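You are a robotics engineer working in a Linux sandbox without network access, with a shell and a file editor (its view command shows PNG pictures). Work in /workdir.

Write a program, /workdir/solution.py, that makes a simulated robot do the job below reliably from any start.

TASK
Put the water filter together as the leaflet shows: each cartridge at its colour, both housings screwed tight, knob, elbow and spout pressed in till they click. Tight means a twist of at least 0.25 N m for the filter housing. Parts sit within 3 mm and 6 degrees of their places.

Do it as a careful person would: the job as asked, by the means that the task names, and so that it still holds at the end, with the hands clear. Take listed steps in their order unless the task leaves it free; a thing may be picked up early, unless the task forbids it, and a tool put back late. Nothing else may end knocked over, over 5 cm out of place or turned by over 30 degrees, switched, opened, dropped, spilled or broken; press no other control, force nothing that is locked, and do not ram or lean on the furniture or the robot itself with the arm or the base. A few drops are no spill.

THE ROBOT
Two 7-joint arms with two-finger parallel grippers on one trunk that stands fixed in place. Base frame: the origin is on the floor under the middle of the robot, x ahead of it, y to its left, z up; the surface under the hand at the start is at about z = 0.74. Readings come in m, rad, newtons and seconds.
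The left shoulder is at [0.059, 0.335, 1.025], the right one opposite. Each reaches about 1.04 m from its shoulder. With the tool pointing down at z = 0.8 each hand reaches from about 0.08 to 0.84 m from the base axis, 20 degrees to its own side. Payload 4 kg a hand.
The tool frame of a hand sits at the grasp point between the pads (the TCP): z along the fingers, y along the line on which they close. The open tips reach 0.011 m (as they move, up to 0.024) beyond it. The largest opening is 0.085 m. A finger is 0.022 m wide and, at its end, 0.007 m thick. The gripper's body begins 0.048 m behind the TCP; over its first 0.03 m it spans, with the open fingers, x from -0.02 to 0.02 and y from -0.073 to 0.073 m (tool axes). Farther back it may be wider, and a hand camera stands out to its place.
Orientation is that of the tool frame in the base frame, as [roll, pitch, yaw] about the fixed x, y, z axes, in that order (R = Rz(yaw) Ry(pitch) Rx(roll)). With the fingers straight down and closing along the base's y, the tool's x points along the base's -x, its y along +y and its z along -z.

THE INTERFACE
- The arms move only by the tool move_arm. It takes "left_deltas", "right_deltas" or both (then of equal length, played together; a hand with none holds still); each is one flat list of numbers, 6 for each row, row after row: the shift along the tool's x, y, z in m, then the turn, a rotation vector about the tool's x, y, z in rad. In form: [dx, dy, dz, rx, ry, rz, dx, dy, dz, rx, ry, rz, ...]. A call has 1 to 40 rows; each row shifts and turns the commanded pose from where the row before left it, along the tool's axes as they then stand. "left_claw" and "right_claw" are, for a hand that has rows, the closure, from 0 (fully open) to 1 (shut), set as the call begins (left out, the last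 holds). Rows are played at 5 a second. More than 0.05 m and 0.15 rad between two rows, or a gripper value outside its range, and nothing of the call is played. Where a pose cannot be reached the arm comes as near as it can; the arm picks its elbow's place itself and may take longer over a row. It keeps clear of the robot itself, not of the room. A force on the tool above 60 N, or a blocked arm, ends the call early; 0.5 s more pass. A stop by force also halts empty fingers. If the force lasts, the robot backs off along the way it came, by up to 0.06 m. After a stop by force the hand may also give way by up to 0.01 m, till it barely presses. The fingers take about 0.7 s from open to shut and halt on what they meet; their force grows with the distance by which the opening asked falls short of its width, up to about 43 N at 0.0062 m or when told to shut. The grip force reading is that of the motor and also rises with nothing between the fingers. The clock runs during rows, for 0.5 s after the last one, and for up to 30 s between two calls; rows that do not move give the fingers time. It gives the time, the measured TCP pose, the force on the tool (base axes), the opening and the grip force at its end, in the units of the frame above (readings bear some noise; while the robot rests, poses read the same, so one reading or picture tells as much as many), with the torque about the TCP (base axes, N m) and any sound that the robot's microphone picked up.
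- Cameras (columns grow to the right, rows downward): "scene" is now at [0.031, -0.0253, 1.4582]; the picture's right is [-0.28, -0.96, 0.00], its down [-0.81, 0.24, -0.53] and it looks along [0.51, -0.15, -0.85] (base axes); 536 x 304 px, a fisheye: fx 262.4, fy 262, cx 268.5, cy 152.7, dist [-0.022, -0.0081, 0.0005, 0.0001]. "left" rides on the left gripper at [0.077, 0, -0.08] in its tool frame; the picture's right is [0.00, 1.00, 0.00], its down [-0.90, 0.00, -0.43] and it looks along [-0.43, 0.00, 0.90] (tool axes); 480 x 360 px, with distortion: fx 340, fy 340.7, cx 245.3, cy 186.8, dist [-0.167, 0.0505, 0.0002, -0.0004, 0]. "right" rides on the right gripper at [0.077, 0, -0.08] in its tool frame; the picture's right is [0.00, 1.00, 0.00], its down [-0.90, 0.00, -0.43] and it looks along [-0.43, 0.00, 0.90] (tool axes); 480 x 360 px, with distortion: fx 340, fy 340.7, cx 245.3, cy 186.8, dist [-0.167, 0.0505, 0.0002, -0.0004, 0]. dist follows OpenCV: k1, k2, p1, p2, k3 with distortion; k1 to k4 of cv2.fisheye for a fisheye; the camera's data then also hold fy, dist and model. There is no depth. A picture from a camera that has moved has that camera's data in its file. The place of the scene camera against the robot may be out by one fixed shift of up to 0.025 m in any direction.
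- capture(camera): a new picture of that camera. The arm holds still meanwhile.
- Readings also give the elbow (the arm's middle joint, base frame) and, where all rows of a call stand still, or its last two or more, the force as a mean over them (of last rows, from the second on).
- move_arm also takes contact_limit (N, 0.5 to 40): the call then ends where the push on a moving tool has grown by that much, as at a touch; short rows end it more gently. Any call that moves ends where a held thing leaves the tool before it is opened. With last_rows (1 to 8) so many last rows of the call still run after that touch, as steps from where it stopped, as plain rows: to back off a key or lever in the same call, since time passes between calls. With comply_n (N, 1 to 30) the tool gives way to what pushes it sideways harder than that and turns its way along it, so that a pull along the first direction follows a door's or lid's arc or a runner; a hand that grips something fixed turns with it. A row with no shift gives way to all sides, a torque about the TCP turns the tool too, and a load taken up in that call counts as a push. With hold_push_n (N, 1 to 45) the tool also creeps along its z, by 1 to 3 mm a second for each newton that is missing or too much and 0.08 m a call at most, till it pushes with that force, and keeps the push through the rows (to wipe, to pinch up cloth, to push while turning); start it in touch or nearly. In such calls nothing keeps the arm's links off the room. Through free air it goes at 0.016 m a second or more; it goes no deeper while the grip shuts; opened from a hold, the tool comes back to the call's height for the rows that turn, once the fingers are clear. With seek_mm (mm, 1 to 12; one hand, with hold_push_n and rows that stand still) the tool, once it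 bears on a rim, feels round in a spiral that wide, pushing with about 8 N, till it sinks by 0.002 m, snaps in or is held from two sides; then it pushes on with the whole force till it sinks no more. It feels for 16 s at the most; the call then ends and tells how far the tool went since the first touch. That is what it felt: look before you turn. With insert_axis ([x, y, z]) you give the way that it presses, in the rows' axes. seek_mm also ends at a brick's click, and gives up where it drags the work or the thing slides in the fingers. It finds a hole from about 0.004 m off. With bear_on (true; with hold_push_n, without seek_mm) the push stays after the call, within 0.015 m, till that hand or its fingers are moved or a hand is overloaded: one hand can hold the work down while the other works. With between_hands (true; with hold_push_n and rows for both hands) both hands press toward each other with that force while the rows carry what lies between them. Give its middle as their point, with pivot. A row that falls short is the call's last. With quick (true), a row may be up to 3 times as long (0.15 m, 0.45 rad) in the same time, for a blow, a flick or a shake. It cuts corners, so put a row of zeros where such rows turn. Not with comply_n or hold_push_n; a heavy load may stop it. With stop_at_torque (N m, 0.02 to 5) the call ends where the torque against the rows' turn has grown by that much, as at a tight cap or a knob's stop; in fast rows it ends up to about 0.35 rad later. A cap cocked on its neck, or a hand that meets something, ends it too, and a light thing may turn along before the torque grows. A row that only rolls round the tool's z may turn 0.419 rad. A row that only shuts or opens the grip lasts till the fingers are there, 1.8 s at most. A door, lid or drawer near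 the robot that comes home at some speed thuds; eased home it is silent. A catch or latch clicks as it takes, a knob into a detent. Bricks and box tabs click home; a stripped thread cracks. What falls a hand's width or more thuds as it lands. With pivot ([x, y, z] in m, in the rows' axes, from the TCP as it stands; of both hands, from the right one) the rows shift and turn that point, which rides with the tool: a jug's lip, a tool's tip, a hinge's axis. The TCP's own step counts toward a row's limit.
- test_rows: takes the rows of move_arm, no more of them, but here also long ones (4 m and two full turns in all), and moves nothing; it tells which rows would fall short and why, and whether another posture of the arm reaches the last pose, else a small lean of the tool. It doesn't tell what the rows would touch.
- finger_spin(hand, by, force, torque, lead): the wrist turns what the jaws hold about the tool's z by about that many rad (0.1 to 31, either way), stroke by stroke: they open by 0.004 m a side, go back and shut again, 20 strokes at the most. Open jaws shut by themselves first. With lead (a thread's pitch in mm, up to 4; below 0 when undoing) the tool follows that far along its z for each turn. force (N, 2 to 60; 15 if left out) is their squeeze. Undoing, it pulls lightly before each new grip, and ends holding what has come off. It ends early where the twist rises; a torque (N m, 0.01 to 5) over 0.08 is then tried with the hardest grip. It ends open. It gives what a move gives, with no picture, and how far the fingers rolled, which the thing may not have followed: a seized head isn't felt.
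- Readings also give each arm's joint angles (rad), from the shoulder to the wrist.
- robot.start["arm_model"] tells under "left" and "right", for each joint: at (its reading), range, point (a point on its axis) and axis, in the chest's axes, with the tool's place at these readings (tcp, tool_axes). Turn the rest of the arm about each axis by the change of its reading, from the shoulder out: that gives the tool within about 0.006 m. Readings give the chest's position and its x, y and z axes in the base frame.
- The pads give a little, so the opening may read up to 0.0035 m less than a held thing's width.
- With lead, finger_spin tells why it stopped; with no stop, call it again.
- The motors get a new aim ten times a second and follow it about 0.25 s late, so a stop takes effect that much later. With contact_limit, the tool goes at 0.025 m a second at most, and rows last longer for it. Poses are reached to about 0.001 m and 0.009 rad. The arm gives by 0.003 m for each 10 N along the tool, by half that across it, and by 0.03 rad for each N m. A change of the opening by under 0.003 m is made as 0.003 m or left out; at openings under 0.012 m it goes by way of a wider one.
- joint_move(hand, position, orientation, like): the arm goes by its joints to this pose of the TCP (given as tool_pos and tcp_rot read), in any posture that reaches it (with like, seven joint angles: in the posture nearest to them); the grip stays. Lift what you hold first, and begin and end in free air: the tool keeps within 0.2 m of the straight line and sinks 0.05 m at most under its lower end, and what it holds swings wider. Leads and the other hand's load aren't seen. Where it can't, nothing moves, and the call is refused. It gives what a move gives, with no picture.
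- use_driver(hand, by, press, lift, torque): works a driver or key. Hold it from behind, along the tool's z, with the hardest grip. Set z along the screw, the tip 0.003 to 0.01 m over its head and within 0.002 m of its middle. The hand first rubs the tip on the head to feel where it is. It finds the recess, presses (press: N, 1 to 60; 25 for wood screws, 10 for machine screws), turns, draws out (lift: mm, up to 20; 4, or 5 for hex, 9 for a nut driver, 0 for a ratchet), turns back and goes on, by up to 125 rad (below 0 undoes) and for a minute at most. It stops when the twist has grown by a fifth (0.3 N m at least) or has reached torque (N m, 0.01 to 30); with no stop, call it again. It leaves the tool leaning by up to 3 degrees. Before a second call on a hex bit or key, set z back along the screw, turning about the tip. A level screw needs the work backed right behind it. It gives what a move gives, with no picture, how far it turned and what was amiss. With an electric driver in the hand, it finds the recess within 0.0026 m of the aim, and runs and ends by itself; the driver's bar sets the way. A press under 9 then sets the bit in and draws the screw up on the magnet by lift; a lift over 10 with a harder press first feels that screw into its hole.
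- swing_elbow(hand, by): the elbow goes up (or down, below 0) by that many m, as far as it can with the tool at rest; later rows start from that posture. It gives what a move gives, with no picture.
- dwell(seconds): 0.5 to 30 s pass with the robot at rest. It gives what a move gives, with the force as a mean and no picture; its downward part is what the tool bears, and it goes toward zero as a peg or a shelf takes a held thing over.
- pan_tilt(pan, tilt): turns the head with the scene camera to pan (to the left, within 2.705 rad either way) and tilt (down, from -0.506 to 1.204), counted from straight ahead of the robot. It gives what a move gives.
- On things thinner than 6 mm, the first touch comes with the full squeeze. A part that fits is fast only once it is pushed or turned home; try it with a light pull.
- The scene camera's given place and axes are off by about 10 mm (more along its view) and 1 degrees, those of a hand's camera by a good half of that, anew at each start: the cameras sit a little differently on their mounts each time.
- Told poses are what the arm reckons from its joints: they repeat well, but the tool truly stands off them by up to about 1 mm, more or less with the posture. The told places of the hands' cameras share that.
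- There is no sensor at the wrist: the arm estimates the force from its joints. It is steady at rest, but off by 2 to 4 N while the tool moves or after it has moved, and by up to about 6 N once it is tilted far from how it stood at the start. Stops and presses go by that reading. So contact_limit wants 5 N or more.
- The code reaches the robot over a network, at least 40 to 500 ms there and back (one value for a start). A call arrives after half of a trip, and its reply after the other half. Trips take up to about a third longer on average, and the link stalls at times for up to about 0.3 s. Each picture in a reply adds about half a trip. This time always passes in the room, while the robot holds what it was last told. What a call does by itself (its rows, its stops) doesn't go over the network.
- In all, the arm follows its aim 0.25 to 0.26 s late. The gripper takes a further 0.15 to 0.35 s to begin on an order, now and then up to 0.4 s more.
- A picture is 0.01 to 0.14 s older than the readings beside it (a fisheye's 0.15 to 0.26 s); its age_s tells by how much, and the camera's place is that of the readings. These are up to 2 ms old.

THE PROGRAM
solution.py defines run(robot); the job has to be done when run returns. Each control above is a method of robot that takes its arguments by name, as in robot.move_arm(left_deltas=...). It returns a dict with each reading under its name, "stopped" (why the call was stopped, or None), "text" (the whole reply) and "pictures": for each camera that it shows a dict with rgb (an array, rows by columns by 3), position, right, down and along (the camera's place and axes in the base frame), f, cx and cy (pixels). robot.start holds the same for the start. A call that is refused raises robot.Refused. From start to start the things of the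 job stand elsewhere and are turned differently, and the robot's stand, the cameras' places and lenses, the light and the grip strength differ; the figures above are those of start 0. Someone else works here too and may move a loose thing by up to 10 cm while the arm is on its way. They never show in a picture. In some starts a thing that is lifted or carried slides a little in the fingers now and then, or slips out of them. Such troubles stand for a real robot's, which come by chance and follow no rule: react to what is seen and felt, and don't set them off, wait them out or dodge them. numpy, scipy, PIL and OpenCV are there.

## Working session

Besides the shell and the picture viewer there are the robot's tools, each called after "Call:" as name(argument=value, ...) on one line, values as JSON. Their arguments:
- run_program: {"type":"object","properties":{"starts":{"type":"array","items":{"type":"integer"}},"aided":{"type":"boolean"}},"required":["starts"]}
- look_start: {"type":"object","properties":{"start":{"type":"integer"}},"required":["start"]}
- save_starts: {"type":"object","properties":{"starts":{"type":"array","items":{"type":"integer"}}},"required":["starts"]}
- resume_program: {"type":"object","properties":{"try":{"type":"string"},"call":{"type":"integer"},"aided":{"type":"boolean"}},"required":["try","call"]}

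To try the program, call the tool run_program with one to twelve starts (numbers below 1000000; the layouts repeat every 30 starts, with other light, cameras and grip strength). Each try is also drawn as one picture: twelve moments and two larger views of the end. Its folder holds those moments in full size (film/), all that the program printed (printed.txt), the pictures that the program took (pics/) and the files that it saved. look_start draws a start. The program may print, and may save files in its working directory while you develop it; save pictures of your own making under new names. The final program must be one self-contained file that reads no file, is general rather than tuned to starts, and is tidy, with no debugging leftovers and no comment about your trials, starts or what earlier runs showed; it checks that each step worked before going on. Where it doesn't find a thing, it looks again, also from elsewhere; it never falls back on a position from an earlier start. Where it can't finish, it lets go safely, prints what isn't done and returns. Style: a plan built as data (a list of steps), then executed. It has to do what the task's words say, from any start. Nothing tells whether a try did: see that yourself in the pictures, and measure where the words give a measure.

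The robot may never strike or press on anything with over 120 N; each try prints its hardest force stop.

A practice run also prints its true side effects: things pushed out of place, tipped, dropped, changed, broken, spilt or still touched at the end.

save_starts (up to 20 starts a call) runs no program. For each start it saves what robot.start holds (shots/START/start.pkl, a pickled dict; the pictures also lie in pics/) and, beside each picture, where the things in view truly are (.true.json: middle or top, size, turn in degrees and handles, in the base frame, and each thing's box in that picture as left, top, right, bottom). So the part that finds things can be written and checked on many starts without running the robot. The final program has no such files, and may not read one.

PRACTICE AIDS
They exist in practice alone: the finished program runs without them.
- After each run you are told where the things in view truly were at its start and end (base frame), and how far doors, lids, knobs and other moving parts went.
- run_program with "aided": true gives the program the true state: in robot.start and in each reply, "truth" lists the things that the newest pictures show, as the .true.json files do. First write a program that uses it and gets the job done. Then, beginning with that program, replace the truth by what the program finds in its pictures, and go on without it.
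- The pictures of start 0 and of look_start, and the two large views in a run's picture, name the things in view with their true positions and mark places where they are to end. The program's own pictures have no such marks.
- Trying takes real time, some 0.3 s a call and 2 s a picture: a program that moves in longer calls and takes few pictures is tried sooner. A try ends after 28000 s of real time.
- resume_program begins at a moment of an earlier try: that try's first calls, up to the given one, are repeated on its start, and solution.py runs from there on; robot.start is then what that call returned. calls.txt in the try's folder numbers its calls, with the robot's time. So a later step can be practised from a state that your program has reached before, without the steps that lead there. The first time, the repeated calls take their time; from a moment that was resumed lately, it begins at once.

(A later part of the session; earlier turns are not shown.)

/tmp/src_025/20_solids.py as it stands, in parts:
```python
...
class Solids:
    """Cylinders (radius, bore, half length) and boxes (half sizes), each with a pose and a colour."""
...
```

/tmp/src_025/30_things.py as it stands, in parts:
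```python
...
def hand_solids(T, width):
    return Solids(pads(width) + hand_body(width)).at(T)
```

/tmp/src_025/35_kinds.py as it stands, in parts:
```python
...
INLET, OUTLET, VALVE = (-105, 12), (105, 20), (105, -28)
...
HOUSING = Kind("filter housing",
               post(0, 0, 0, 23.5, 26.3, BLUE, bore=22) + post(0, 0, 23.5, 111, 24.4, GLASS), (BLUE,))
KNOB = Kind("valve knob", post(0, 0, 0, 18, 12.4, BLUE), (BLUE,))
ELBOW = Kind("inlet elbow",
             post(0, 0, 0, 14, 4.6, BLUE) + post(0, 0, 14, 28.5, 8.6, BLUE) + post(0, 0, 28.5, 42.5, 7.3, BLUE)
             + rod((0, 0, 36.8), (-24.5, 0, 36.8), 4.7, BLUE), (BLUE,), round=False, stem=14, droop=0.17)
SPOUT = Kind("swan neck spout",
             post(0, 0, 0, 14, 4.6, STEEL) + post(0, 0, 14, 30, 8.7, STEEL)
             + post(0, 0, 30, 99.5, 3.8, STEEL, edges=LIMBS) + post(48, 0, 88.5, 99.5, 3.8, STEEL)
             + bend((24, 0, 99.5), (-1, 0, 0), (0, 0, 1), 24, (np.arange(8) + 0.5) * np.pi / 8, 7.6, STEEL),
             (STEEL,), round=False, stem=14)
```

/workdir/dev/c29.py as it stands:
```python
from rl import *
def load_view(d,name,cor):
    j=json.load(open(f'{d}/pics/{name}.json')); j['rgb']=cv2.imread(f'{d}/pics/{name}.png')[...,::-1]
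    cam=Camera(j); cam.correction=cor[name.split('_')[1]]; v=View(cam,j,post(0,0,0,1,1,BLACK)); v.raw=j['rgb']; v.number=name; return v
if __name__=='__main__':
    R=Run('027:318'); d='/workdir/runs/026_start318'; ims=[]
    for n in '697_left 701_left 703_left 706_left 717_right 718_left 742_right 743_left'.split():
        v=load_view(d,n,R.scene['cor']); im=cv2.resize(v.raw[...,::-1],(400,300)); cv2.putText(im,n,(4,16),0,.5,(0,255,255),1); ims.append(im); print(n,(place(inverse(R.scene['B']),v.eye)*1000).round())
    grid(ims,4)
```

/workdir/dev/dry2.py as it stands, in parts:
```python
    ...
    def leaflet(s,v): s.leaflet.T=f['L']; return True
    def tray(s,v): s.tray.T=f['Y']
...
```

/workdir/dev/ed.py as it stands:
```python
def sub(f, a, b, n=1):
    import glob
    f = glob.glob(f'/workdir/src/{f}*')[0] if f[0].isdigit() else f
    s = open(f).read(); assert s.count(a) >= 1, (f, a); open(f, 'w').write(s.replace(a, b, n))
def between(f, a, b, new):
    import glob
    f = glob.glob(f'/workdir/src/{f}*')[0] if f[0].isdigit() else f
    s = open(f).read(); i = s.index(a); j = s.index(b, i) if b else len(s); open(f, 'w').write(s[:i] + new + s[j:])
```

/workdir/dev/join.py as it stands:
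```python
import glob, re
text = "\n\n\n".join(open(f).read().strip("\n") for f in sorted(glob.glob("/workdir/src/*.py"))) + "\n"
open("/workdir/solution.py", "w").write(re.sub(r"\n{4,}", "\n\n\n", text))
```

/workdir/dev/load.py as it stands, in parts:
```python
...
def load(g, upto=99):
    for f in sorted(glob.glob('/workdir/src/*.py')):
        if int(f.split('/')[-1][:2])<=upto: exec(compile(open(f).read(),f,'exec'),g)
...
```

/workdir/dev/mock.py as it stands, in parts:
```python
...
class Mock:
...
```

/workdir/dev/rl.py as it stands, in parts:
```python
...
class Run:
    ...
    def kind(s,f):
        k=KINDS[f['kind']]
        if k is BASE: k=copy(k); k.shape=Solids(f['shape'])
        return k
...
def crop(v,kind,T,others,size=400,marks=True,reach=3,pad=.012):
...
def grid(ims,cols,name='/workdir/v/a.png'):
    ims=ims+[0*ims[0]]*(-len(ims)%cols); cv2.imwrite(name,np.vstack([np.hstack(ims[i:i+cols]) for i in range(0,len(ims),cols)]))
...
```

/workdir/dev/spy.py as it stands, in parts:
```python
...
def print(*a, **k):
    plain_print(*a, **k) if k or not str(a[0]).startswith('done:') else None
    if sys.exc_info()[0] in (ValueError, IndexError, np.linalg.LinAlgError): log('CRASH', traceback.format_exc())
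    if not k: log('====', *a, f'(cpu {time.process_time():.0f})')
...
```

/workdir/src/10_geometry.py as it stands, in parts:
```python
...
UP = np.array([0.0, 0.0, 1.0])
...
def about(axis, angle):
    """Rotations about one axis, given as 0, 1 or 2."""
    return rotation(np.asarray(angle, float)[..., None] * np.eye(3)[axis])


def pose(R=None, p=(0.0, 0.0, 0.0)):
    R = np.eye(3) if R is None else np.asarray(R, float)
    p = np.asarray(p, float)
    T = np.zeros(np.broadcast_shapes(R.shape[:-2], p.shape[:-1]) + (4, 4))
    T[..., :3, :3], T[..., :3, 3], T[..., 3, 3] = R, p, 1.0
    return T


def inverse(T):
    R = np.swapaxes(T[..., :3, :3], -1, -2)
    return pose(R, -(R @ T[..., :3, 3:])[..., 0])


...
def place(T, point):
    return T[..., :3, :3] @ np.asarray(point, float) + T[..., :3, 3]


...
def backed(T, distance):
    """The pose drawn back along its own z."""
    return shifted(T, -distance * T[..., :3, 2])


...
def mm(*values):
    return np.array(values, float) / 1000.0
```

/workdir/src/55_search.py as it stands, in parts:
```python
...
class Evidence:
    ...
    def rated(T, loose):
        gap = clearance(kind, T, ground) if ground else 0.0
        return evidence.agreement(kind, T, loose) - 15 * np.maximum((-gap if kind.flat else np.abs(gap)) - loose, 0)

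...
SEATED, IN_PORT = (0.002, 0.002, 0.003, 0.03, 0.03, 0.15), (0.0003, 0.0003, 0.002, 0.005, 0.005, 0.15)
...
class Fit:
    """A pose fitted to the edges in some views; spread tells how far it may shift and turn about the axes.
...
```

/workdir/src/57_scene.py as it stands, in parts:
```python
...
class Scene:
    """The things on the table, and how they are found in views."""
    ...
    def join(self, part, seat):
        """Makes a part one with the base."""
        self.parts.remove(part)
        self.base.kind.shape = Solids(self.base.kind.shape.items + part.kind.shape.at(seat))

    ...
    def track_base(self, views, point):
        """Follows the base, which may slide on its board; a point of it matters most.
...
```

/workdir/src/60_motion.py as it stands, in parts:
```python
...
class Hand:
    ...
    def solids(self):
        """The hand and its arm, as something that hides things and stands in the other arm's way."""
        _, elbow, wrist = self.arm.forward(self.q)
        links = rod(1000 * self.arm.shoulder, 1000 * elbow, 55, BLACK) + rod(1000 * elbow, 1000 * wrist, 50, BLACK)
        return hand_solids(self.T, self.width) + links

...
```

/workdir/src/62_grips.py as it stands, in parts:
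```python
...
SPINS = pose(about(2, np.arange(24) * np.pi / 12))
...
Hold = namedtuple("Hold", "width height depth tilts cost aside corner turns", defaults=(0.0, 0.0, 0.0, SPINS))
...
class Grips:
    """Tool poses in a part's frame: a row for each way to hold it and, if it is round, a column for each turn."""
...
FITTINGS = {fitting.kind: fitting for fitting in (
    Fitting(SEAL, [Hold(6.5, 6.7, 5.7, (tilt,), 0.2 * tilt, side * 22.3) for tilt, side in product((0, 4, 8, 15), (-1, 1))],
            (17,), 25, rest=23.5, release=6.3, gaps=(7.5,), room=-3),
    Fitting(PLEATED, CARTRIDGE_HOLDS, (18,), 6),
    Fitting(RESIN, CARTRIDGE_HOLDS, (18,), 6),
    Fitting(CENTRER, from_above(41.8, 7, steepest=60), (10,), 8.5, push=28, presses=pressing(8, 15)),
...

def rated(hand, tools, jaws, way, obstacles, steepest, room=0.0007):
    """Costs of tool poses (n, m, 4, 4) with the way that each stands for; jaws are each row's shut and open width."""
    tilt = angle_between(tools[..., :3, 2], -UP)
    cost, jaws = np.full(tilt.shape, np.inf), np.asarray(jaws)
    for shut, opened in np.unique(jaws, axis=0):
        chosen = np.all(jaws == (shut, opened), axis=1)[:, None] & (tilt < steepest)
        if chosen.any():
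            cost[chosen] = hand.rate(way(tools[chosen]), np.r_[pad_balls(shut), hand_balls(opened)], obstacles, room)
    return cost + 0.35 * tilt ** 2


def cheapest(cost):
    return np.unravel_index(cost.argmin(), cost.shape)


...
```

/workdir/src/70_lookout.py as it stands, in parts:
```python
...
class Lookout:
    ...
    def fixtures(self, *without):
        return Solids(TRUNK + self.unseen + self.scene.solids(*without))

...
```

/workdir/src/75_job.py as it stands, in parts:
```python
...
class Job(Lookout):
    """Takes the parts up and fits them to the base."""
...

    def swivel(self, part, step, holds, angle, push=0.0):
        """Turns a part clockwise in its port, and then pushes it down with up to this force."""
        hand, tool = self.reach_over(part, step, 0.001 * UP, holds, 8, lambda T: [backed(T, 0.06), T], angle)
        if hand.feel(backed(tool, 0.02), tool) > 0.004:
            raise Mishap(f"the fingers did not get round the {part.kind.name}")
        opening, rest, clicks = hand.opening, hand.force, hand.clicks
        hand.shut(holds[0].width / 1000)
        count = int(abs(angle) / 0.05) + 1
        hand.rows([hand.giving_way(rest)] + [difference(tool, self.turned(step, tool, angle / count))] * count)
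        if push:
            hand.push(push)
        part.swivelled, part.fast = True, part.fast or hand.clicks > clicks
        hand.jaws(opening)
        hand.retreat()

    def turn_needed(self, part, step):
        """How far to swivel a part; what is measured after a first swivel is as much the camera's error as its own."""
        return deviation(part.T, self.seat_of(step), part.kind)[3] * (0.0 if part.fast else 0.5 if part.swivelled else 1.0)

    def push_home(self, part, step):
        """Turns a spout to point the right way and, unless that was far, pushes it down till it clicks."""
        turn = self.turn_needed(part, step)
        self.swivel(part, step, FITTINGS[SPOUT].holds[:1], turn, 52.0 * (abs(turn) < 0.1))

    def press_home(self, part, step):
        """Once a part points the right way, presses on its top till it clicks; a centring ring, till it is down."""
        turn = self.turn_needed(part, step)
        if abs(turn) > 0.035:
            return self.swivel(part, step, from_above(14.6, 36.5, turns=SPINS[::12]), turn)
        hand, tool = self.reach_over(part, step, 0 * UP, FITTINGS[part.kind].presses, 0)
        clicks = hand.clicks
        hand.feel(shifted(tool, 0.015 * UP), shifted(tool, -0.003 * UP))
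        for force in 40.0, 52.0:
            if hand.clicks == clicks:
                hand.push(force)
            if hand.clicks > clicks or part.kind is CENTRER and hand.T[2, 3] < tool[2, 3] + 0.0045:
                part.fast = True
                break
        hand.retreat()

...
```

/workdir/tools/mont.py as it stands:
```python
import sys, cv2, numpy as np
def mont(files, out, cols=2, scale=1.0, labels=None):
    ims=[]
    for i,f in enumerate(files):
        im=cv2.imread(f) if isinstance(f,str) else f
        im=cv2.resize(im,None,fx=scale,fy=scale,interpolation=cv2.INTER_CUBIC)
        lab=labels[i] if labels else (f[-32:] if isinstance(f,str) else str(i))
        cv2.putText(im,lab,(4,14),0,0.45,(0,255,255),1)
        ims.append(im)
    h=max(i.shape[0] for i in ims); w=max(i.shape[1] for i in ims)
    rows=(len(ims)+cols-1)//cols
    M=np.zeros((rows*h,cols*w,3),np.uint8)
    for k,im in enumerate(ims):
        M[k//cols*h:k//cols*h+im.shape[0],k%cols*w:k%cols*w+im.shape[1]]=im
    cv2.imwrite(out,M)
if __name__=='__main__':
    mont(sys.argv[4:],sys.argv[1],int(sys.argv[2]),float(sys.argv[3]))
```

```bash
cd /workdir/dev && export OMP_NUM_THREADS=1 OPENBLAS_NUM_THREADS=1 && sed -n '/^class Fit/,/^def calibrate/p' ../src/55_search.py; grep -n "SEATED\|IN_PORT\|NEAR, FAR" ../src/55_search.py; cat rl.py | head -70
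cat > c31.py <<'EOF'
from c29 import *
R=Run('027:318'); d='/workdir/runs/026_start318'; cor=R.scene['cor']
mount={r['side']:inverse(r['tool'])@r['told'] for r in R.views.values()}
S=Scene(np.random.default_rng(0)); S.base.T,S.board.T,S.leaflet.T,S.tray.T=(R.scene[k] for k in 'BDLY')
shape=[f for f in R.follows if f['kind']=='filter base'][-1]['shape']; S.base.kind.shape=Solids(shape)
part=next(p for p in S.parts if p.kind is SPOUT); S.parts=[part]; ims=[]
def desc(seat,f):
    D=inverse(seat)@f.T; return 'share %.2f yaw %.1f p %s tilt %s'%(f.share,np.degrees(np.arctan2(D[1,0],D[0,0])),(D[:3,3]*1000).round(1),np.degrees(D[:2,2]).round(1))
for names,widths in ((('717_right','718_left'),(.0173,.035)),(('742_right','743_left'),(.023,.035))):
    V=[load_view(d,n,cor) for n in names]
    hands=[i for v,w in zip(V,widths) for i in hand_solids(v.told@inverse(mount[v.number.split('_')[1]]),w)]
    for v in V: v.hands=[i for i in hands if np.linalg.norm(i[0][:3,3]-v.told[:3,3])>.045]
    V=S.track_base(V,mm(*OUTLET,46)+SPOUT.heart[2]*UP); seat=S.base.T@pose(p=mm(*OUTLET,46)); O=S.solids(part,S.tray)
    print(names,[(place(inverse(seat),v.eye)*1000).round() for v in V], 'base yaw %.1f'%np.degrees(np.arctan2(S.base.T[1,0],S.base.T[0,0])))
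    for use in (V,V[:1],V[1:]):
        print(' ',[v.number for v in use])
        for t in (-.2,-.12,-.04,.04):
            T=seat@pose(about(2,t),0.001*UP)
            print('   start %.0f'%np.degrees(t),desc(seat,Fit(SPOUT,T,use,O,SEATED)),'| port',desc(seat,Fit(SPOUT,T,use,O,IN_PORT)))
EOF
python3 c31.py
```

```text
class Fit:
    """A pose fitted to the edges in some views; spread tells how far it may shift and turn about the axes.

    Its share is that of the edges which were found in all the views, its latest that in the last view.
    """

    def __init__(self, kind, T, views, others, spread, reaches=NEAR, axes=None):
        self.T, self.share, self.found, self.latest = T, 0.0, 0.0, 0.0
        pivot = pose(axes, place(T, kind.middle))
        rest, x = inverse(pivot) @ T, np.zeros(6)

        def residuals(x):
            moved = nudged(pivot, x) @ rest
            return np.concatenate([match.residuals(moved) for match in matches])

        for reach in reaches:
            matches = [Match(view, kind.shape, nudged(pivot, x) @ rest, others, reach) for view in views]
            if sum(len(match.sure) for match in matches) < 8:
                return
            x = least_squares(residuals, np.concatenate([match.weights for match in matches]), x, spread, reach / 2)
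        hits = np.concatenate([match.sure for match in matches]) * (np.abs(residuals(x)) < 1.2)
        trust = np.concatenate([match.trust for match in matches])
        self.T, self.share, self.found = nudged(pivot, x) @ rest, hits @ trust / trust.sum(), hits.sum()
        last = len(hits) - len(matches[-1].sure)
        self.latest = (hits[last:].sum() + 3 * self.share) / (len(hits) - last + 3)


def follow(kind, T, views, others, spread, chance, axes=None):
    """The best of the fits from a pose and from those poses round it that agree best with the views."""
    pivot = pose(axes, place(T, kind.middle))
    guess = nudged(pivot, chance.normal(size=(1500, 6)) * spread) @ inverse(pivot) @ T
    score = Evidence(views, []).agreement(kind, guess, 0.0015)
    starts = [(T, FAR)] + [(t, NEAR) for t in (T, *guess[np.argsort(-score)[:2]])]
    return max((Fit(kind, t, views, others, spread, reaches, axes) for t, reaches in starts),
               key=lambda fit: fit.share - 0.025 * np.linalg.norm(difference(pivot, fit.T @ inverse(T) @ pivot) / spread))


def calibrate(views, base, board, reaches):
105:SEATED, IN_PORT = (0.002, 0.002, 0.003, 0.03, 0.03, 0.15), (0.0003, 0.0003, 0.002, 0.005, 0.005, 0.15)
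106:NEAR, FAR = (5, 4, 3, 2, 2), (12, 9, 6, 4, 3, 2)
"""Reloads the views and follow calls of a run."""
from load import *
load(globals(),62)
import json, os
KINDS={k.name:k for k in (BASE,BOARD,SEAL,PLEATED,RESIN,CENTRER,HOUSING,KNOB,ELBOW,SPOUT,TRAY,LEAFLET)}
MID = {'swan neck spout': mm(21.5, 0, 63), 'valve knob': mm(0, 0, 10), 'inlet elbow': mm(-8, 0, 22), 'filter base': mm(0, 0, 44)}
class Run:
    def __init__(s,name):
        s.dir=glob.glob(f'/workdir/runs/*{name.split(":")[0]}_start{name.split(":")[1]}')[0]; s.recs=[]
        with open(s.dir+'/dump.pkl','rb') as f:
            while True:
                try: s.recs.append(pickle.load(f))
                except Exception: break
        s.views={r['number']:r for r in s.recs if r['what']=='view'}; s.follows=[r for r in s.recs if r['what']=='follow']
        s.files=[f for f in sorted(glob.glob(s.dir+'/pics/*.png')) if not os.path.basename(f).startswith('000')]
        s.scene=next((r for r in s.recs if r['what']=='scene'),None); s.cams={}
    def view(s,n,told=None,cor=None):
        r=s.views[n]; f=s.file(r); j=json.load(open(f[:-4]+'.json')); j['rgb']=cv2.imread(f)[...,::-1]
        cam=s.cams.setdefault(r['side'],Camera(j)); cam.correction=cor if cor is not None else s.scene['cor'][r['side']] if s.scene else np.eye(4)
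        v=View(cam,j,r['hands']); v.number=n; v.side=r['side']; v.raw=j['rgb']; v.truth=r['truth']
        if told is not None: v.told=told
        return v
    def file(s,r):
        if not hasattr(s,'order'): s.order=sorted(s.files,key=lambda f:int(os.path.basename(f).split('_')[0]))
        f=s.order[r['number']-1]; assert r['side'] in f and np.abs(np.array(json.load(open(f[:-4]+'.json'))['position'])-r['told'][:3,3]).max()<2e-4
        return f
    def of(s,f): return [s.view(*v) for v in f['views']]
    def fix(s,items): return items
    def kind(s,f):
        k=KINDS[f['kind']]
        if k is BASE: k=copy(k); k.shape=Solids(f['shape'])
        return k
def err(kind,P,views):
    ts=[t for v in views[-2:] for t in v.truth or [] if t['name']==kind.name]
    if not ts: return None
    c=place(P,MID.get(kind.name,kind.middle)); t=min(ts[::-1],key=lambda t:round(np.linalg.norm(t['centre']-c),2))
    return np.r_[(c-t['centre'])*1000,np.degrees(angle_between(P[:3,2],UP))-t['tilt']]
def crop(v,kind,T,others,size=400,marks=True,reach=3,pad=.012):
    px=v.project(apply(T,kind.balls[:,:3])); px=np.clip(px,0,np.array(v.camera.shape[::-1])); c=(px.min(0)+px.max(0))/2
    h=np.ptp(px,axis=0).max()/2+(pad+kind.balls[:,3].max())*340/np.linalg.norm(place(T,kind.middle)-v.eye); k=size/2/h
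    M=np.array([[k,0,size/2-k*c[0]],[0,k,size/2-k*c[1]]]); im=cv2.warpAffine(np.ascontiguousarray(v.raw[...,::-1]),M,(size,size),flags=cv2.INTER_CUBIC)
    if marks:
        m=Match(v,kind.shape,T,others,reach)
        for t,o,n,s in zip(m.targets,m.offsets,m.normals,m.sure):
            p=(t-o*n/(n@n)-c)*k+size/2; cv2.circle(im,tuple(np.round(p*8).astype(int)),10,(0,255,0) if abs(o)<1.2 and s>0.3 else (0,0,255),-1,cv2.LINE_AA,3)
    cv2.putText(im,str(v.number),(4,16),0,.5,(0,255,255),1)
    return im
def grid(ims,cols,name='/workdir/v/a.png'):
    ims=ims+[0*ims[0]]*(-len(ims)%cols); cv2.imwrite(name,np.vstack([np.hstack(ims[i:i+cols]) for i in range(0,len(ims),cols)]))
if __name__=='__main__':
    # rl.py run:start word view [word view ...]   (word 'raw' shows whole picture)
    R=Run(sys.argv[1]); ims=[]; a=sys.argv[2:]; marks=not os.environ.get('NOMARK')
    for w,n in zip(a[::2],a[1::2]):
        if w=='raw': im=np.zeros((400,400,3),np.uint8); im[:300]=cv2.resize(R.view(int(n)).raw[...,::-1],(400,300)); cv2.putText(im,n,(4,320),0,.5,(0,255,255),1); ims.append(im); continue
        f=max([f for f in R.follows if w in f['kind'] and f['views'][-1][0]==int(n)],key=lambda f:f['share'])
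        ims+=[crop(v,R.kind(f),f['out'],f['others'],marks=marks) for v in R.of(f)[-2:]]
    grid(ims,4 if len(ims)>3 else len(ims))
('717_right', '718_left') [array([ 70., 144., 142.]), array([128.,  -0., 275.])] base yaw 89.4
  ['717_right', '718_left']
   start -11 share 0.83 yaw -7.3 p [-0.2  0.3  0.1] tilt [-0.1 -0.3] | port share 0.83 yaw -7.4 p [-0.2  0.1  0.2] tilt [-0.  -0.1]
   start -7 share 0.83 yaw -7.3 p [-0.2  0.3  0.1] tilt [-0.1 -0.3] | port share 0.83 yaw -7.4 p [-0.2  0.1  0.2] tilt [-0.1 -0.1]
   start -2 share 0.87 yaw -2.6 p [-0.6 -0.7  0.1] tilt [0.2 0.4] | port share 0.87 yaw -2.5 p [-0.3 -0.2  0.2] tilt [0.  0.2]
   start 2 share 0.88 yaw -1.6 p [-0.5 -0.4  0.3] tilt [0.2 0.2] | port share 0.89 yaw -1.7 p [-0.3 -0.1  0.3] tilt [0.  0.1]
  ['717_right']
   start -11 share 0.87 yaw -10.5 p [-0.4 -0.3  0.1] tilt [-0.1 -0. ] | port share 0.85 yaw -9.6 p [-0.2  0.   0.1] tilt [-0.1  0. ]
   start -7 share 0.89 yaw -2.1 p [-0.3 -0.1  0.2] tilt [0.1 0.1] | port share 0.89 yaw -1.9 p [-0.2  0.1  0.2] tilt [0. 0.]
   start -2 share 0.90 yaw -2.0 p [-0.3 -0.   0.2] tilt [0. 0.] | port share 0.89 yaw -1.8 p [-0.2  0.1  0.2] tilt [0. 0.]
   start 2 share 0.90 yaw -1.8 p [-0.3  0.   0.2] tilt [0. 0.] | port share 0.89 yaw -1.7 p [-0.2  0.1  0.3] tilt [ 0. -0.]
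  ['718_left']
   start -11 share 0.80 yaw -7.3 p [1.  0.1 2.2] tilt [-0.5 -0.1] | port share 0.86 yaw -7.4 p [ 0.  -0.   2.1] tilt [-0.1 -0. ]
   start -7 share 0.78 yaw -7.0 p [1.6 0.8 2.6] tilt [-0.1 -0.6] | port share 0.86 yaw -7.4 p [ 0. -0.  2.] tilt [-0.1 -0. ]
   start -2 share 0.75 yaw -3.9 p [ 0.1 -1.3 -1.1] tilt [1.6 0.9] | port share 0.88 yaw -2.4 p [-0.  -0.3  1.4] tilt [0.  0.2]
   start 2 share 0.71 yaw 2.1 p [-0.8 -0.1  1.2] tilt [-0.6 -0.4] | port share 0.76 yaw -1.0 p [-0.  -0.3  1.7] tilt [-0.  0.]
('742_right', '743_left') [array([ 43., 150., 112.]), array([ 82.,   2., 299.])] base yaw 89.4
  ['742_right', '743_left']
   start -11 share 0.76 yaw -12.8 p [-1.6 -4.7 -1.2] tilt [0.6 2.6] | port share 0.73 yaw -12.9 p [-0.3  0.1 -0.8] tilt [0.1 0.3]
   start -7 share 0.87 yaw -5.7 p [-1.1 -3.5 -1.3] tilt [0.2 1.7] | port share 0.81 yaw -6.6 p [-0.2  0.1 -1. ] tilt [-0.1  0.1]
   start -2 share 0.87 yaw -5.7 p [-1.2 -3.6 -1.4] tilt [0.2 1.7] | port share 0.81 yaw -6.6 p [-0.2  0.1 -1. ] tilt [-0.1  0.1]
   start 2 share 0.72 yaw 4.6 p [0.1 0.6 0. ] tilt [-0.6 -1. ] | port share 0.76 yaw 3.2 p [-0.3  0.2 -1.2] tilt [-0.  -0.2]
  ['742_right']
   start -11 share 0.91 yaw -8.0 p [-0.7 -1.6 -1.1] tilt [0.1 0.9] | port share 0.89 yaw -8.3 p [-0.2  0.  -1.1] tilt [-0.1  0.1]
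   start -7 share 0.89 yaw -6.7 p [-0.7 -1.5 -1.1] tilt [0.1 0.8] | port share 0.88 yaw -7.3 p [-0.2  0.  -1.1] tilt [-0.1  0. ]
   start -2 share 0.92 yaw -6.2 p [-0.7 -1.5 -1.1] tilt [0.  0.6] | port share 0.89 yaw -7.4 p [-0.2  0.  -1.1] tilt [-0.1  0. ]
   start 2 share 0.91 yaw -4.2 p [-0.7 -1.7 -1.2] tilt [-0.   0.4] | port share 0.88 yaw -6.6 p [-0.2  0.  -1.1] tilt [-0.1  0. ]
  ['743_left']
   start -11 share 0.64 yaw -13.7 p [-2.6 -6.2  2.2] tilt [-0.1  4.2] | port share 0.42 yaw -13.1 p [-0.   0.1 -0.2] tilt [0.1 0.3]
   start -7 share 0.81 yaw -6.6 p [-3.4 -3.7  2.2] tilt [0.5 2.2] | port share 0.67 yaw -6.4 p [0.  0.1 0.8] tilt [0.  0.1]
   start -2 share 0.77 yaw -5.5 p [-0.7 -3.7  2. ] tilt [0.5 1.8] | port share 0.70 yaw -6.2 p [0.  0.  0.8] tilt [0.  0.1]
   start 2 share 0.51 yaw 3.7 p [-0.1  0.   2.1] tilt [-1.4 -0.4] | port share 0.51 yaw 3.5 p [-0.   0.1  1.1] tilt [ 0.  -0.2]
```

```bash
cd /workdir/dev && export OMP_NUM_THREADS=1 OPENBLAS_NUM_THREADS=1 && cat > c32.py <<'EOF'
from c29 import *
R=Run('027:318'); d='/workdir/runs/026_start318'; cor=R.scene['cor']
mount={r['side']:inverse(r['tool'])@r['told'] for r in R.views.values()}
S=Scene(np.random.default_rng(0)); S.base.T,S.board.T,S.leaflet.T,S.tray.T=(R.scene[k] for k in 'BDLY')
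shape=[f for f in R.follows if f['kind']=='filter base'][-1]['shape']; S.base.kind.shape=Solids(shape)
part=next(p for p in S.parts if p.kind is SPOUT); S.parts=[part]; ims=[]
names,widths=('717_right','718_left'),(.0173,.035)
V=[load_view(d,n,cor) for n in names]
hands=[i for v,w in zip(V,widths) for i in hand_solids(v.told@inverse(mount[v.number.split('_')[1]]),w)]
for v in V: v.hands=[i for i in hands if np.linalg.norm(i[0][:3,3]-v.told[:3,3])>.045]
V=S.track_base(V,mm(*OUTLET,46)+SPOUT.heart[2]*UP); seat=S.base.T@pose(p=mm(*OUTLET,46)); O=S.solids(part,S.tray)
fits=[Fit(SPOUT,seat@pose(about(2,t),0.001*UP),V,O,IN_PORT) for t in (-.12,-.04)]
for v in V:
    ims+=[crop(v,SPOUT,fits[0].T,O,size=500,marks=False,pad=.004)]+[crop(v,SPOUT,f.T,O,size=500,pad=.004) for f in fits]
grid(ims,3)
EOF
python3 c32.py
```

```text
(no output)
```

View /workdir/v/a.png

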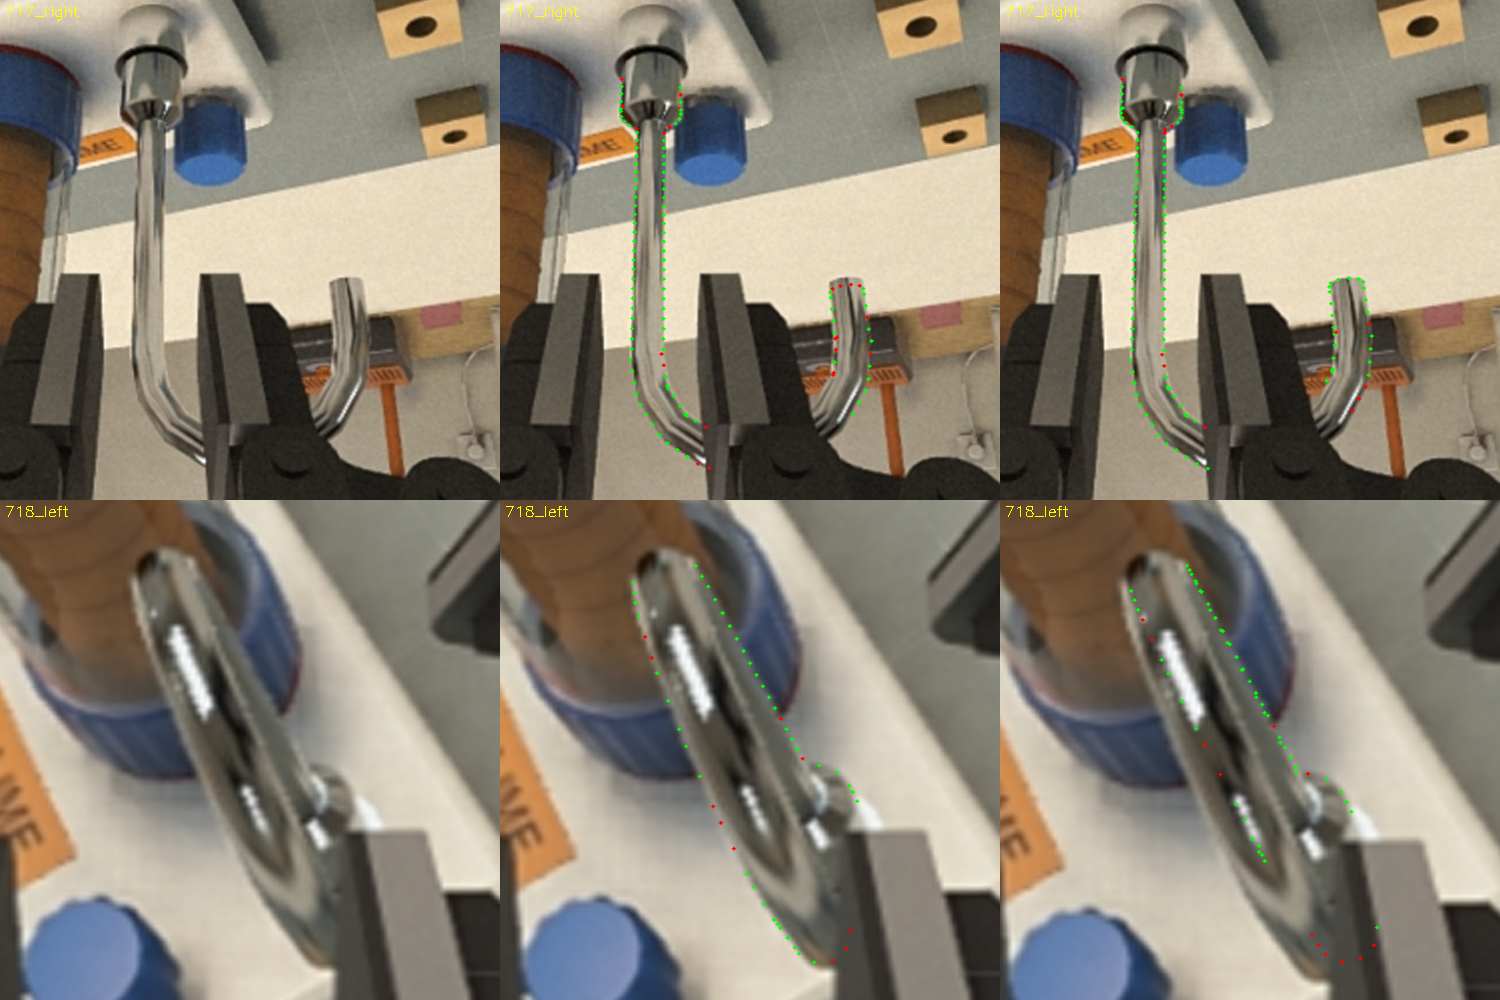

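```bash
cd /workdir && rm -rf /tmp/src_026 && cp -r src /tmp/src_026; cat dev/sab.py; cat dev/load.py dev/ed.py; cat build.sh; cat dev/dry2.py | head -80
```

```text
# staged mishaps: START % 1000 // 30 picks the scenario
def lay(job, hand, spot, lying, drop):
    part = hand.part; n = 3000
    R = any_turns(n, job.chance) @ about(0, lying) @ any_turns(n, job.chance)
    spots = spot + job.chance.normal(size=(n, 3)) * (0.015, 0.015, 0)
    T = pose(R, spots - R @ part.kind.middle)
    foot, low = ((apply(T, b[:, :3])[..., 2] - b[:, 3]).min(axis=1) for b in (part.kind.balls, carried(hand.grip.T, hand.balls())))
    T = shifted(T, (spot[2] + drop - low)[:, None] * UP); way = lambda t: [shifted(t, 0.08 * UP), t, backed(t, 0.075)]
    cost = rated(hand, (T @ hand.grip.T)[None], [hand.grip[1:]], way, job.fixtures(part), 2.2, 0.0)[0] + 300 * (foot - low)
    assert np.isfinite(cost.min()), 'no pose'
    print('lay gap', (foot - low)[cost.argmin()]); tool = T[cost.argmin()] @ hand.grip.T; seen = part.middle
    job.park(job.other(hand)); job.travel(hand, way(tool)); hand.feel(tool); job.let_go(hand, 0.02); part.lose(); return seen
def staged(robot):
    job = Job(robot); job.survey(); k, how = SCENES[START]; step = PLAN[k]; board = job.scene.board.T
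    planner = Planner(job.hands, FITTINGS[step.kind], job.seat_of(step))
    persist(job, 'fetch', lambda a: (job.find_lost(step.kind), job.fetch(step, planner)), 4); hand = next(h for h in job.hands if h.part); part = hand.part
    if how == 'flip':
        grips = FITTINGS[KNOB].grips; giver = Solids(hand_solids(hand.grip.T, 0.035))
        row = next(r for r in range(len(grips.T)) if grips.T[r, 0, 2, 2] > 0.99)
        col = room_in(giver, grips.T[row], hand_balls(0.049)).argmax(); job.hand_over(hand, grips.one(row, col))
        lay(job, job.other(hand), place(board, mm(40, -110, 12)), np.pi, 0.002)
    elif how == 'far':
        seen = lay(job, hand, mm(760, 560 * hand.outward, 740), np.pi / 2, 0.002); part.last_seen = seen
    elif how == 'side':
        lay(job, hand, place(board, mm(40, -110, 12)), np.pi / 2, 0.002)
    else:
        lay(job, hand, place(board, mm(*how[:2], 12)), how[2], 0.12)
    print('staged', how)
    ok = persist(job, step.title, lambda attempt: job.advance(step, attempt % 3 == 2), TRIES); print('result', ok)
    persist(job, "hands clear", lambda attempt: job.withdraw(), 3)
plain_run = staged
import glob, pickle, numpy as np, cv2, sys
sys.path.insert(0,'/workdir/tools')
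from mont import mont
def load(g, upto=99):
    for f in sorted(glob.glob('/workdir/src/*.py')):
        if int(f.split('/')[-1][:2])<=upto: exec(compile(open(f).read(),f,'exec'),g)
def overlay(view, matches, scale=2, rgb=None):
    im=cv2.resize(np.clip(view.rgb if rgb is None else rgb,0,255).astype(np.uint8)[...,::-1],None,fx=scale,fy=scale,interpolation=cv2.INTER_CUBIC)
    for m in matches:
        for t,o,n,s in zip(m.targets,m.offsets,m.normals,m.sure):
            p=(t-o*n+0.5)*scale-0.5
            cv2.circle(im,tuple(np.round(p*8).astype(int)),8,(0,255,0) if abs(o)<1 and s>0.3 else (0,0,255),-1,cv2.LINE_AA,3)
    return im
def sub(f, a, b, n=1):
    import glob
    f = glob.glob(f'/workdir/src/{f}*')[0] if f[0].isdigit() else f
    s = open(f).read(); assert s.count(a) >= 1, (f, a); open(f, 'w').write(s.replace(a, b, n))
def between(f, a, b, new):
    import glob
    f = glob.glob(f'/workdir/src/{f}*')[0] if f[0].isdigit() else f
    s = open(f).read(); i = s.index(a); j = s.index(b, i) if b else len(s); open(f, 'w').write(s[:i] + new + s[j:])
#!/bin/sh
cd /workdir
if [ -n "$1" ]; then cat src/*.py dev/spy.py $2 | sed 's/^        if rating > least:/        part.rating = rating\n&/' > solution.py
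else python3 dev/join.py; fi
python3 -c "import ast;ast.parse(open('solution.py').read())" && wc -l solution.py
"""Dry run of the job with stubbed perception."""
import sys, os, pickle, numpy as np
sys.path.insert(0,'/workdir/dev')
from mock import Mock
def one(st):
    os.makedirs(f'/tmp/dry_start{st}',exist_ok=True); os.chdir(f'/tmp/dry_start{st}')
    g={}; exec(compile(open('/workdir/solution.py').read(),'/workdir/solution.py','exec'),g)
    f=pickle.load(open(f'/workdir/data/fit{st%30}.pkl','rb')); S=g['Scene']; left=list(f['parts'])
    def station(s,v): s.base.T,s.board.T=f['B'],f['D']; return True
    def leaflet(s,v): s.leaflet.T=f['L']; return True
    def tray(s,v): s.tray.T=f['Y']
    def find(s,p,v,least,corners):
        for i,(n,T) in enumerate(left):
            if n==p.kind.name: p.T=T; del left[i]; return True
    S.find_station,S.find_leaflet,S.find_tray,S.find=station,leaflet,tray,find
    g['calibrate']=lambda v,a,b,r:(a,b,1)
    S.track_base=lambda s,v,p:list(v); S.anchor=lambda s,v,p:None
    def track(s,part,views,spread,axes=None,elsewhere=()):
        n=part.kind.name
        if len(elsewhere)==4:
            if 'true' not in seen: part.T=g['nudged'](part.T,[0,0,0,0,0,.15]); seen.add('true'); print(st,'true_up looked')
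        elif elsewhere and (n!='filter housing' or part.fast) and (n!='sealing ring' or 'slip_down' in seen):
            part.T=elsewhere[0]
            if n=='inlet elbow' and 'swivel' not in seen: part.T=g['nudged'](part.T,[0,0,.004,0,0,.1])
        return 1.0
    S.review=lambda s,v,p:None; S.fit_in_port=lambda *a:None
    S.track=track; seen=set()
    H=g['Hand']; shut=H.shut
    def sh(h,w,*a): m.aim=w; shut(h,w,*a); m.aim=0
    H.shut=sh
    class M(Mock):
        aim=0; strokes=0
        def close(s,h,w): return max(w,s.aim)
        def move_arm(s,**k):
            r=Mock.move_arm(s,**k); fr=sys._getframe(); names=[]
            while fr: names.append(fr.f_code.co_name); fr=fr.f_back
            seen.update(names)
            if 'push' in names and ('press_home' in names or 'push_home' in names or len(g['SPY']['job'].scene.parts) in (3,6,7)): r['heard']='snap'
            if 'stop_at_torque' in k:
                s.strokes+=1
                if s.strokes%3==0: r['left_ft_torque']=r['right_ft_torque']=[0,0,.7]; r['stopped']='twist'
            return r
    m=M(g,st); g['run'](m); print(st,'t',round(m.t),'calls',m.calls,flush=True)
if __name__=='__main__':
    from multiprocessing import Pool
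    Pool(2,maxtasksperchild=1).map(one,list(map(int,sys.argv[1:])),1)
```

```bash
cd /workdir/dev && export OMP_NUM_THREADS=1 OPENBLAS_NUM_THREADS=1 && sed -n 1,40p mock.py && cat > c33.py <<'EOF'
"""reach of the outlet holds in all layouts"""
from load import *
load(globals(),75)
from mock import Mock
H=[Hold(7.8,h,6,(0,15,30,45,60,75,90),0.4*abs(k),turns=pose(about(2,[k*np.pi/12]),mm(48,0,0))) for h in (86,92) for k in (-2,-1,0,1,2)]
for gap in (12,):
  G=Grips(SPOUT,H,(gap,)); print('rows',len(G.T))
  for st in range(30):
    f=pickle.load(open(f'/workdir/data/fit{st}.pkl','rb')); job=Job(Mock(globals(),st)); S=job.scene
    S.base.T,S.board.T,S.leaflet.T,S.tray.T=(f[k] for k in 'BDLY')
    for kind,seat in ((HOUSING,(45,12,48)),(HOUSING,(-45,12,48)),(KNOB,(*VALVE,50)),(ELBOW,(*INLET,46))):
        S.join(next(p for p in S.parts if p.kind is kind),pose(p=mm(*seat)))
    seat=S.base.T@pose(p=mm(*OUTLET,47))
    c=np.array([rated(h,seat@G.T,G.jaws,lambda T:[backed(T,.06),T],job.fixtures(),1.65) for h in job.hands])+G.cost[:,None]
    s,r,_=cheapest(c); T=G.T[r,0]; sq=np.abs(G.T[:,0,1,1])>.999
    print(st,'LR'[s],'cost %.2f'%c.min(),'n',np.isfinite(c).sum(),'tilt %.0f'%np.degrees(np.arctan2(T[0,2],-T[2,2])),'y',T[:2,1].round(2),'tip z %.0f'%(1000*place(T,.024*UP)[2]),'square only %.2f'%c[:,sq].min(),np.isfinite(c[:,sq]).sum())
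EOF
python3 c33.py
```

```text
"""Kinematic stand-in for the robot, to dry-run programs."""
import pickle, numpy as np, sys, os
from scipy.spatial.transform import Rotation
class Mock:
    class Refused(Exception): pass
    def __init__(s,g,start):
        s.g=g; s.start=pickle.load(open(f'/workdir/shots/{start%30}/start.pkl','rb')); st=s.start
        ch=g['pose'](np.transpose(st['chest axes']),st['chest position'])
        s.arm={h:g['Arm'](st['arm_model'][h],ch) for h in('left','right')}
        s.q={h:np.array(st[h+'_joint angles']) for h in s.arm}; s.w={h:.0852 for h in s.arm}; s.t=0; s.calls=0
        s.mount={h:g['inverse'](g['tool_pose'](st,h))@g['View'](None,st['pictures'][h]).told for h in s.arm}
    def reply(s,**k):
        s.calls+=1
        r=dict(t=round(s.t,1),stopped=None,text='',pictures={})
        for h in s.arm:
            T=s.arm[h].forward(s.q[h])[0]
            r.update({h+'_tool_pos':T[:3,3].tolist(),h+'_tcp_rot':Rotation.from_matrix(T[:3,:3]).as_euler('xyz').tolist(),h+'_joint angles':np.round(s.q[h],4).tolist(),h+'_gripper_width':s.w[h],h+'_wrist_force':[0,0,0],h+'_ft_torque':[0,0,0],h+'_gripper_force':0})
        r.update(k); return r
    def joint_move(s,hand,position,orientation,like):
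        s.t+=1+np.abs(np.array(like)-s.q[hand]).max()/.37; s.q[hand]=np.array(like); return s.reply()
    def move_arm(s,**k):
        for h in s.arm:
            if h+'_claw' in k: s.w[h]=s.close(h,.0852*(1-k[h+'_claw'])); s.t+=1.5
            if h+'_deltas' in k:
                T=s.arm[h].forward(s.q[h])[0]; rows=np.reshape(k[h+'_deltas'],(-1,6)); s.t+=.8+.2*len(rows)
                assert len(rows)<=40
                for r in rows:
                    assert np.linalg.norm(r[:3])<=.05 and np.linalg.norm(r[3:])<=.15
                    T=s.g['nudged'](T,r); q=s.arm[h].solve(T,s.q[h])
                    if q is None: print('MOCK: row out of reach',h); break
                    s.q[h]=q
        return s.reply()
    def close(s,h,w): return w
    def capture(s,camera):
        C=s.arm[camera].forward(s.q[camera])[0]@s.mount[camera]
        return dict(pictures={camera:dict(s.start['pictures'][camera],position=C[:3,3],right=C[:3,0],down=C[:3,1],along=C[:3,2])},stopped=None,text='')
if __name__=='__main__':
    for st in map(int,sys.argv[1:]):
        os.makedirs(f'/tmp/dry_start{st}',exist_ok=True); os.chdir(f'/tmp/dry_start{st}')
        g={}; exec(compile(open('/workdir/solution.py').read(),'/workdir/solution.py','exec'),g)
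rows 57
0 R cost 0.22 n 43 tilt -15 y [ 0. -1.] tip z 82 square only 0.22 13
1 L cost 0.05 n 51 tilt 0 y [ 0. -1.] tip z 87 square only 0.05 13
2 L cost 0.22 n 52 tilt -15 y [ 0. -1.] tip z 82 square only 0.22 14
3 L cost 0.21 n 51 tilt 0 y [ 0. -1.] tip z 87 square only 0.21 13
4 L cost 0.06 n 51 tilt 0 y [ 0. -1.] tip z 87 square only 0.06 13
5 L cost 0.21 n 51 tilt 0 y [ 0. -1.] tip z 87 square only 0.21 13
6 L cost 0.22 n 45 tilt 0 y [ 0. -1.] tip z 87 square only 0.22 13
7 L cost 0.05 n 47 tilt 0 y [ 0. -1.] tip z 87 square only 0.05 13
8 R cost 0.25 n 33 tilt -30 y [ 0. -1.] tip z 84 square only 0.25 11
9 L cost 0.21 n 51 tilt 0 y [ 0. -1.] tip z 87 square only 0.21 13
10 L cost 0.21 n 51 tilt 0 y [ 0. -1.] tip z 87 square only 0.21 13
11 L cost 0.20 n 51 tilt 0 y [ 0. -1.] tip z 87 square only 0.20 13
12 L cost 0.20 n 45 tilt 0 y [ 0. -1.] tip z 87 square only 0.20 13
13 L cost 0.21 n 51 tilt 0 y [ 0. -1.] tip z 87 square only 0.21 13
14 L cost 0.21 n 51 tilt 0 y [ 0. -1.] tip z 87 square only 0.21 13
15 L cost 0.20 n 51 tilt 0 y [ 0. -1.] tip z 87 square only 0.20 13
16 L cost 0.20 n 45 tilt 0 y [ 0. -1.] tip z 87 square only 0.20 13
17 L cost 0.20 n 51 tilt 0 y [ 0. -1.] tip z 87 square only 0.20 13
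18 L cost 0.05 n 51 tilt 0 y [ 0. -1.] tip z 87 square only 0.05 13
19 L cost 0.21 n 51 tilt 0 y [ 0. -1.] tip z 87 square only 0.21 13
20 L cost 0.23 n 52 tilt -15 y [ 0. -1.] tip z 82 square only 0.23 14
21 L cost 0.06 n 51 tilt 0 y [ 0. -1.] tip z 87 square only 0.06 13
22 L cost 0.20 n 47 tilt 0 y [ 0. -1.] tip z 87 square only 0.20 13
23 R cost 0.37 n 33 tilt -30 y [ 0. -1.] tip z 84 square only 0.37 11
24 L cost 0.21 n 51 tilt 0 y [ 0. -1.] tip z 87 square only 0.21 13
25 L cost 0.23 n 52 tilt -15 y [ 0. -1.] tip z 82 square only 0.23 14
26 L cost 0.05 n 51 tilt 0 y [ 0. -1.] tip z 87 square only 0.05 13
27 R cost 0.24 n 33 tilt -30 y [ 0. -1.] tip z 84 square only 0.24 11
28 R cost 0.22 n 43 tilt -15 y [ 0. -1.] tip z 82 square only 0.22 13
29 L cost 0.21 n 51 tilt 0 y [ 0. -1.] tip z 87 square only 0.21 13
```

```bash
cd /workdir/dev && export OMP_NUM_THREADS=1 OPENBLAS_NUM_THREADS=1 && python3 - <<'EOF'
from ed import *
sub('62','''

def rated(hand''','''# Jaws that close on a spout's outlet draw it to their middle, and so set the way it points.
OUTLET_HOLDS = [Hold(7.8, 92, 6, range(0, 90, 15), turns=pose(p=mm(48, 0, 0)) @ SPINS[::12])]


def rated(hand''')
sub('75','''    def swivel(self, part, step, holds, angle, push=0.0):''','''    def swivel(self, part, step, holds, angle, push=0.0, gap=8):''')
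sub('75','''0.001 * UP, holds, 8, lambda''','''0.001 * UP, holds, gap, lambda''')
between('75','    def push_home(','    def press_home(','''    def push_home(self, part, step):
        """Turns a spout by its outlet; once it points the right way, pushes it down by its stem till it clicks."""
        turn = self.turn_needed(part, step)
        if part.fast or part.swivelled and abs(turn) < 0.06:
            self.swivel(part, step, FITTINGS[SPOUT].holds[:1], 0.0, push=52.0)
        else:
            self.swivel(part, step, OUTLET_HOLDS, turn, gap=13)

''')
EOF
cd .. && diff -r /tmp/src_026 src; ./build.sh dev && cd dev && timeout 500 python3 dry2.py 23 9 2>&1 | tail -12; cd .. && ./build.sh; grep -n "swivel\|push_home" /tmp/dry_start23/log.txt | tail -5
```

```text
diff -r /tmp/src_026/62_grips.py src/62_grips.py
131a132,133
> # Jaws that close on a spout's outlet draw it to their middle, and so set the way it points.
> OUTLET_HOLDS = [Hold(7.8, 92, 6, range(0, 90, 15), turns=pose(p=mm(48, 0, 0)) @ SPINS[::12])]
diff -r /tmp/src_026/75_job.py src/75_job.py
338c338
<     def swivel(self, part, step, holds, angle, push=0.0):
---
>     def swivel(self, part, step, holds, angle, push=0.0, gap=8):
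340c340
<         hand, tool = self.reach_over(part, step, 0.001 * UP, holds, 8, lambda T: [backed(T, 0.06), T], angle)
---
>         hand, tool = self.reach_over(part, step, 0.001 * UP, holds, gap, lambda T: [backed(T, 0.06), T], angle)
358c358
<         """Turns a spout to point the right way and, unless that was far, pushes it down till it clicks."""
---
>         """Turns a spout by its outlet; once it points the right way, pushes it down by its stem till it clicks."""
360c360,363
<         self.swivel(part, step, FITTINGS[SPOUT].holds[:1], turn, 52.0 * (abs(turn) < 0.1))
---
>         if part.fast or part.swivelled and abs(turn) < 0.06:
>             self.swivel(part, step, FITTINGS[SPOUT].holds[:1], 0.0, push=52.0)
>         else:
>             self.swivel(part, step, OUTLET_HOLDS, turn, gap=13)
2396 solution.py
23 true_up looked
end 986.3 calls 478 pics 135 cpu 38
23 t 986 calls 343
9 true_up looked
end 981.7 calls 479 pics 135 cpu 66
9 t 982 calls 344
2318 solution.py
477: 961.8 # 467 push_home/swivel L move_ 2  | p 108.5 6.9 102.4 | F 0.0 0.0 0.0 | M 0.00 0.00 0.00 | w 7.8 g0  
478: 962.8 # 468 push_home/swivel/push L move_ 1  | p 108.5 6.9 100.9 | F 0.0 0.0 0.0 | M 0.00 0.00 0.00 | w 7.8 g0  HEARD snap
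479: 963.8 # 469 push_home/swivel/push L move_ 1  | p 108.5 6.9 100.9 | F 0.0 0.0 0.0 | M 0.00 0.00 0.00 | w 7.8 g0  HEARD snap
480: 966.3 # 470 push_home/swivel/jaws L move_ 1 left_claw=0.72 | p 108.5 6.9 100.9 | F 0.0 0.0 0.0 | M 0.00 0.00 0.00 | w 23.8 g0  
481: 967.7 # 471 swivel/retreat/slide/play L move_ 3  | p 120.4 -37.5 141.0 | F 0.0 0.0 0.0 | M 0.00 0.00 0.00 | w 23.8 g0  
```

```bash
cd /workdir && cp solution.py /tmp/solution_029.py && grep -c "SPY\|truth" solution.py
```

```text
0
```

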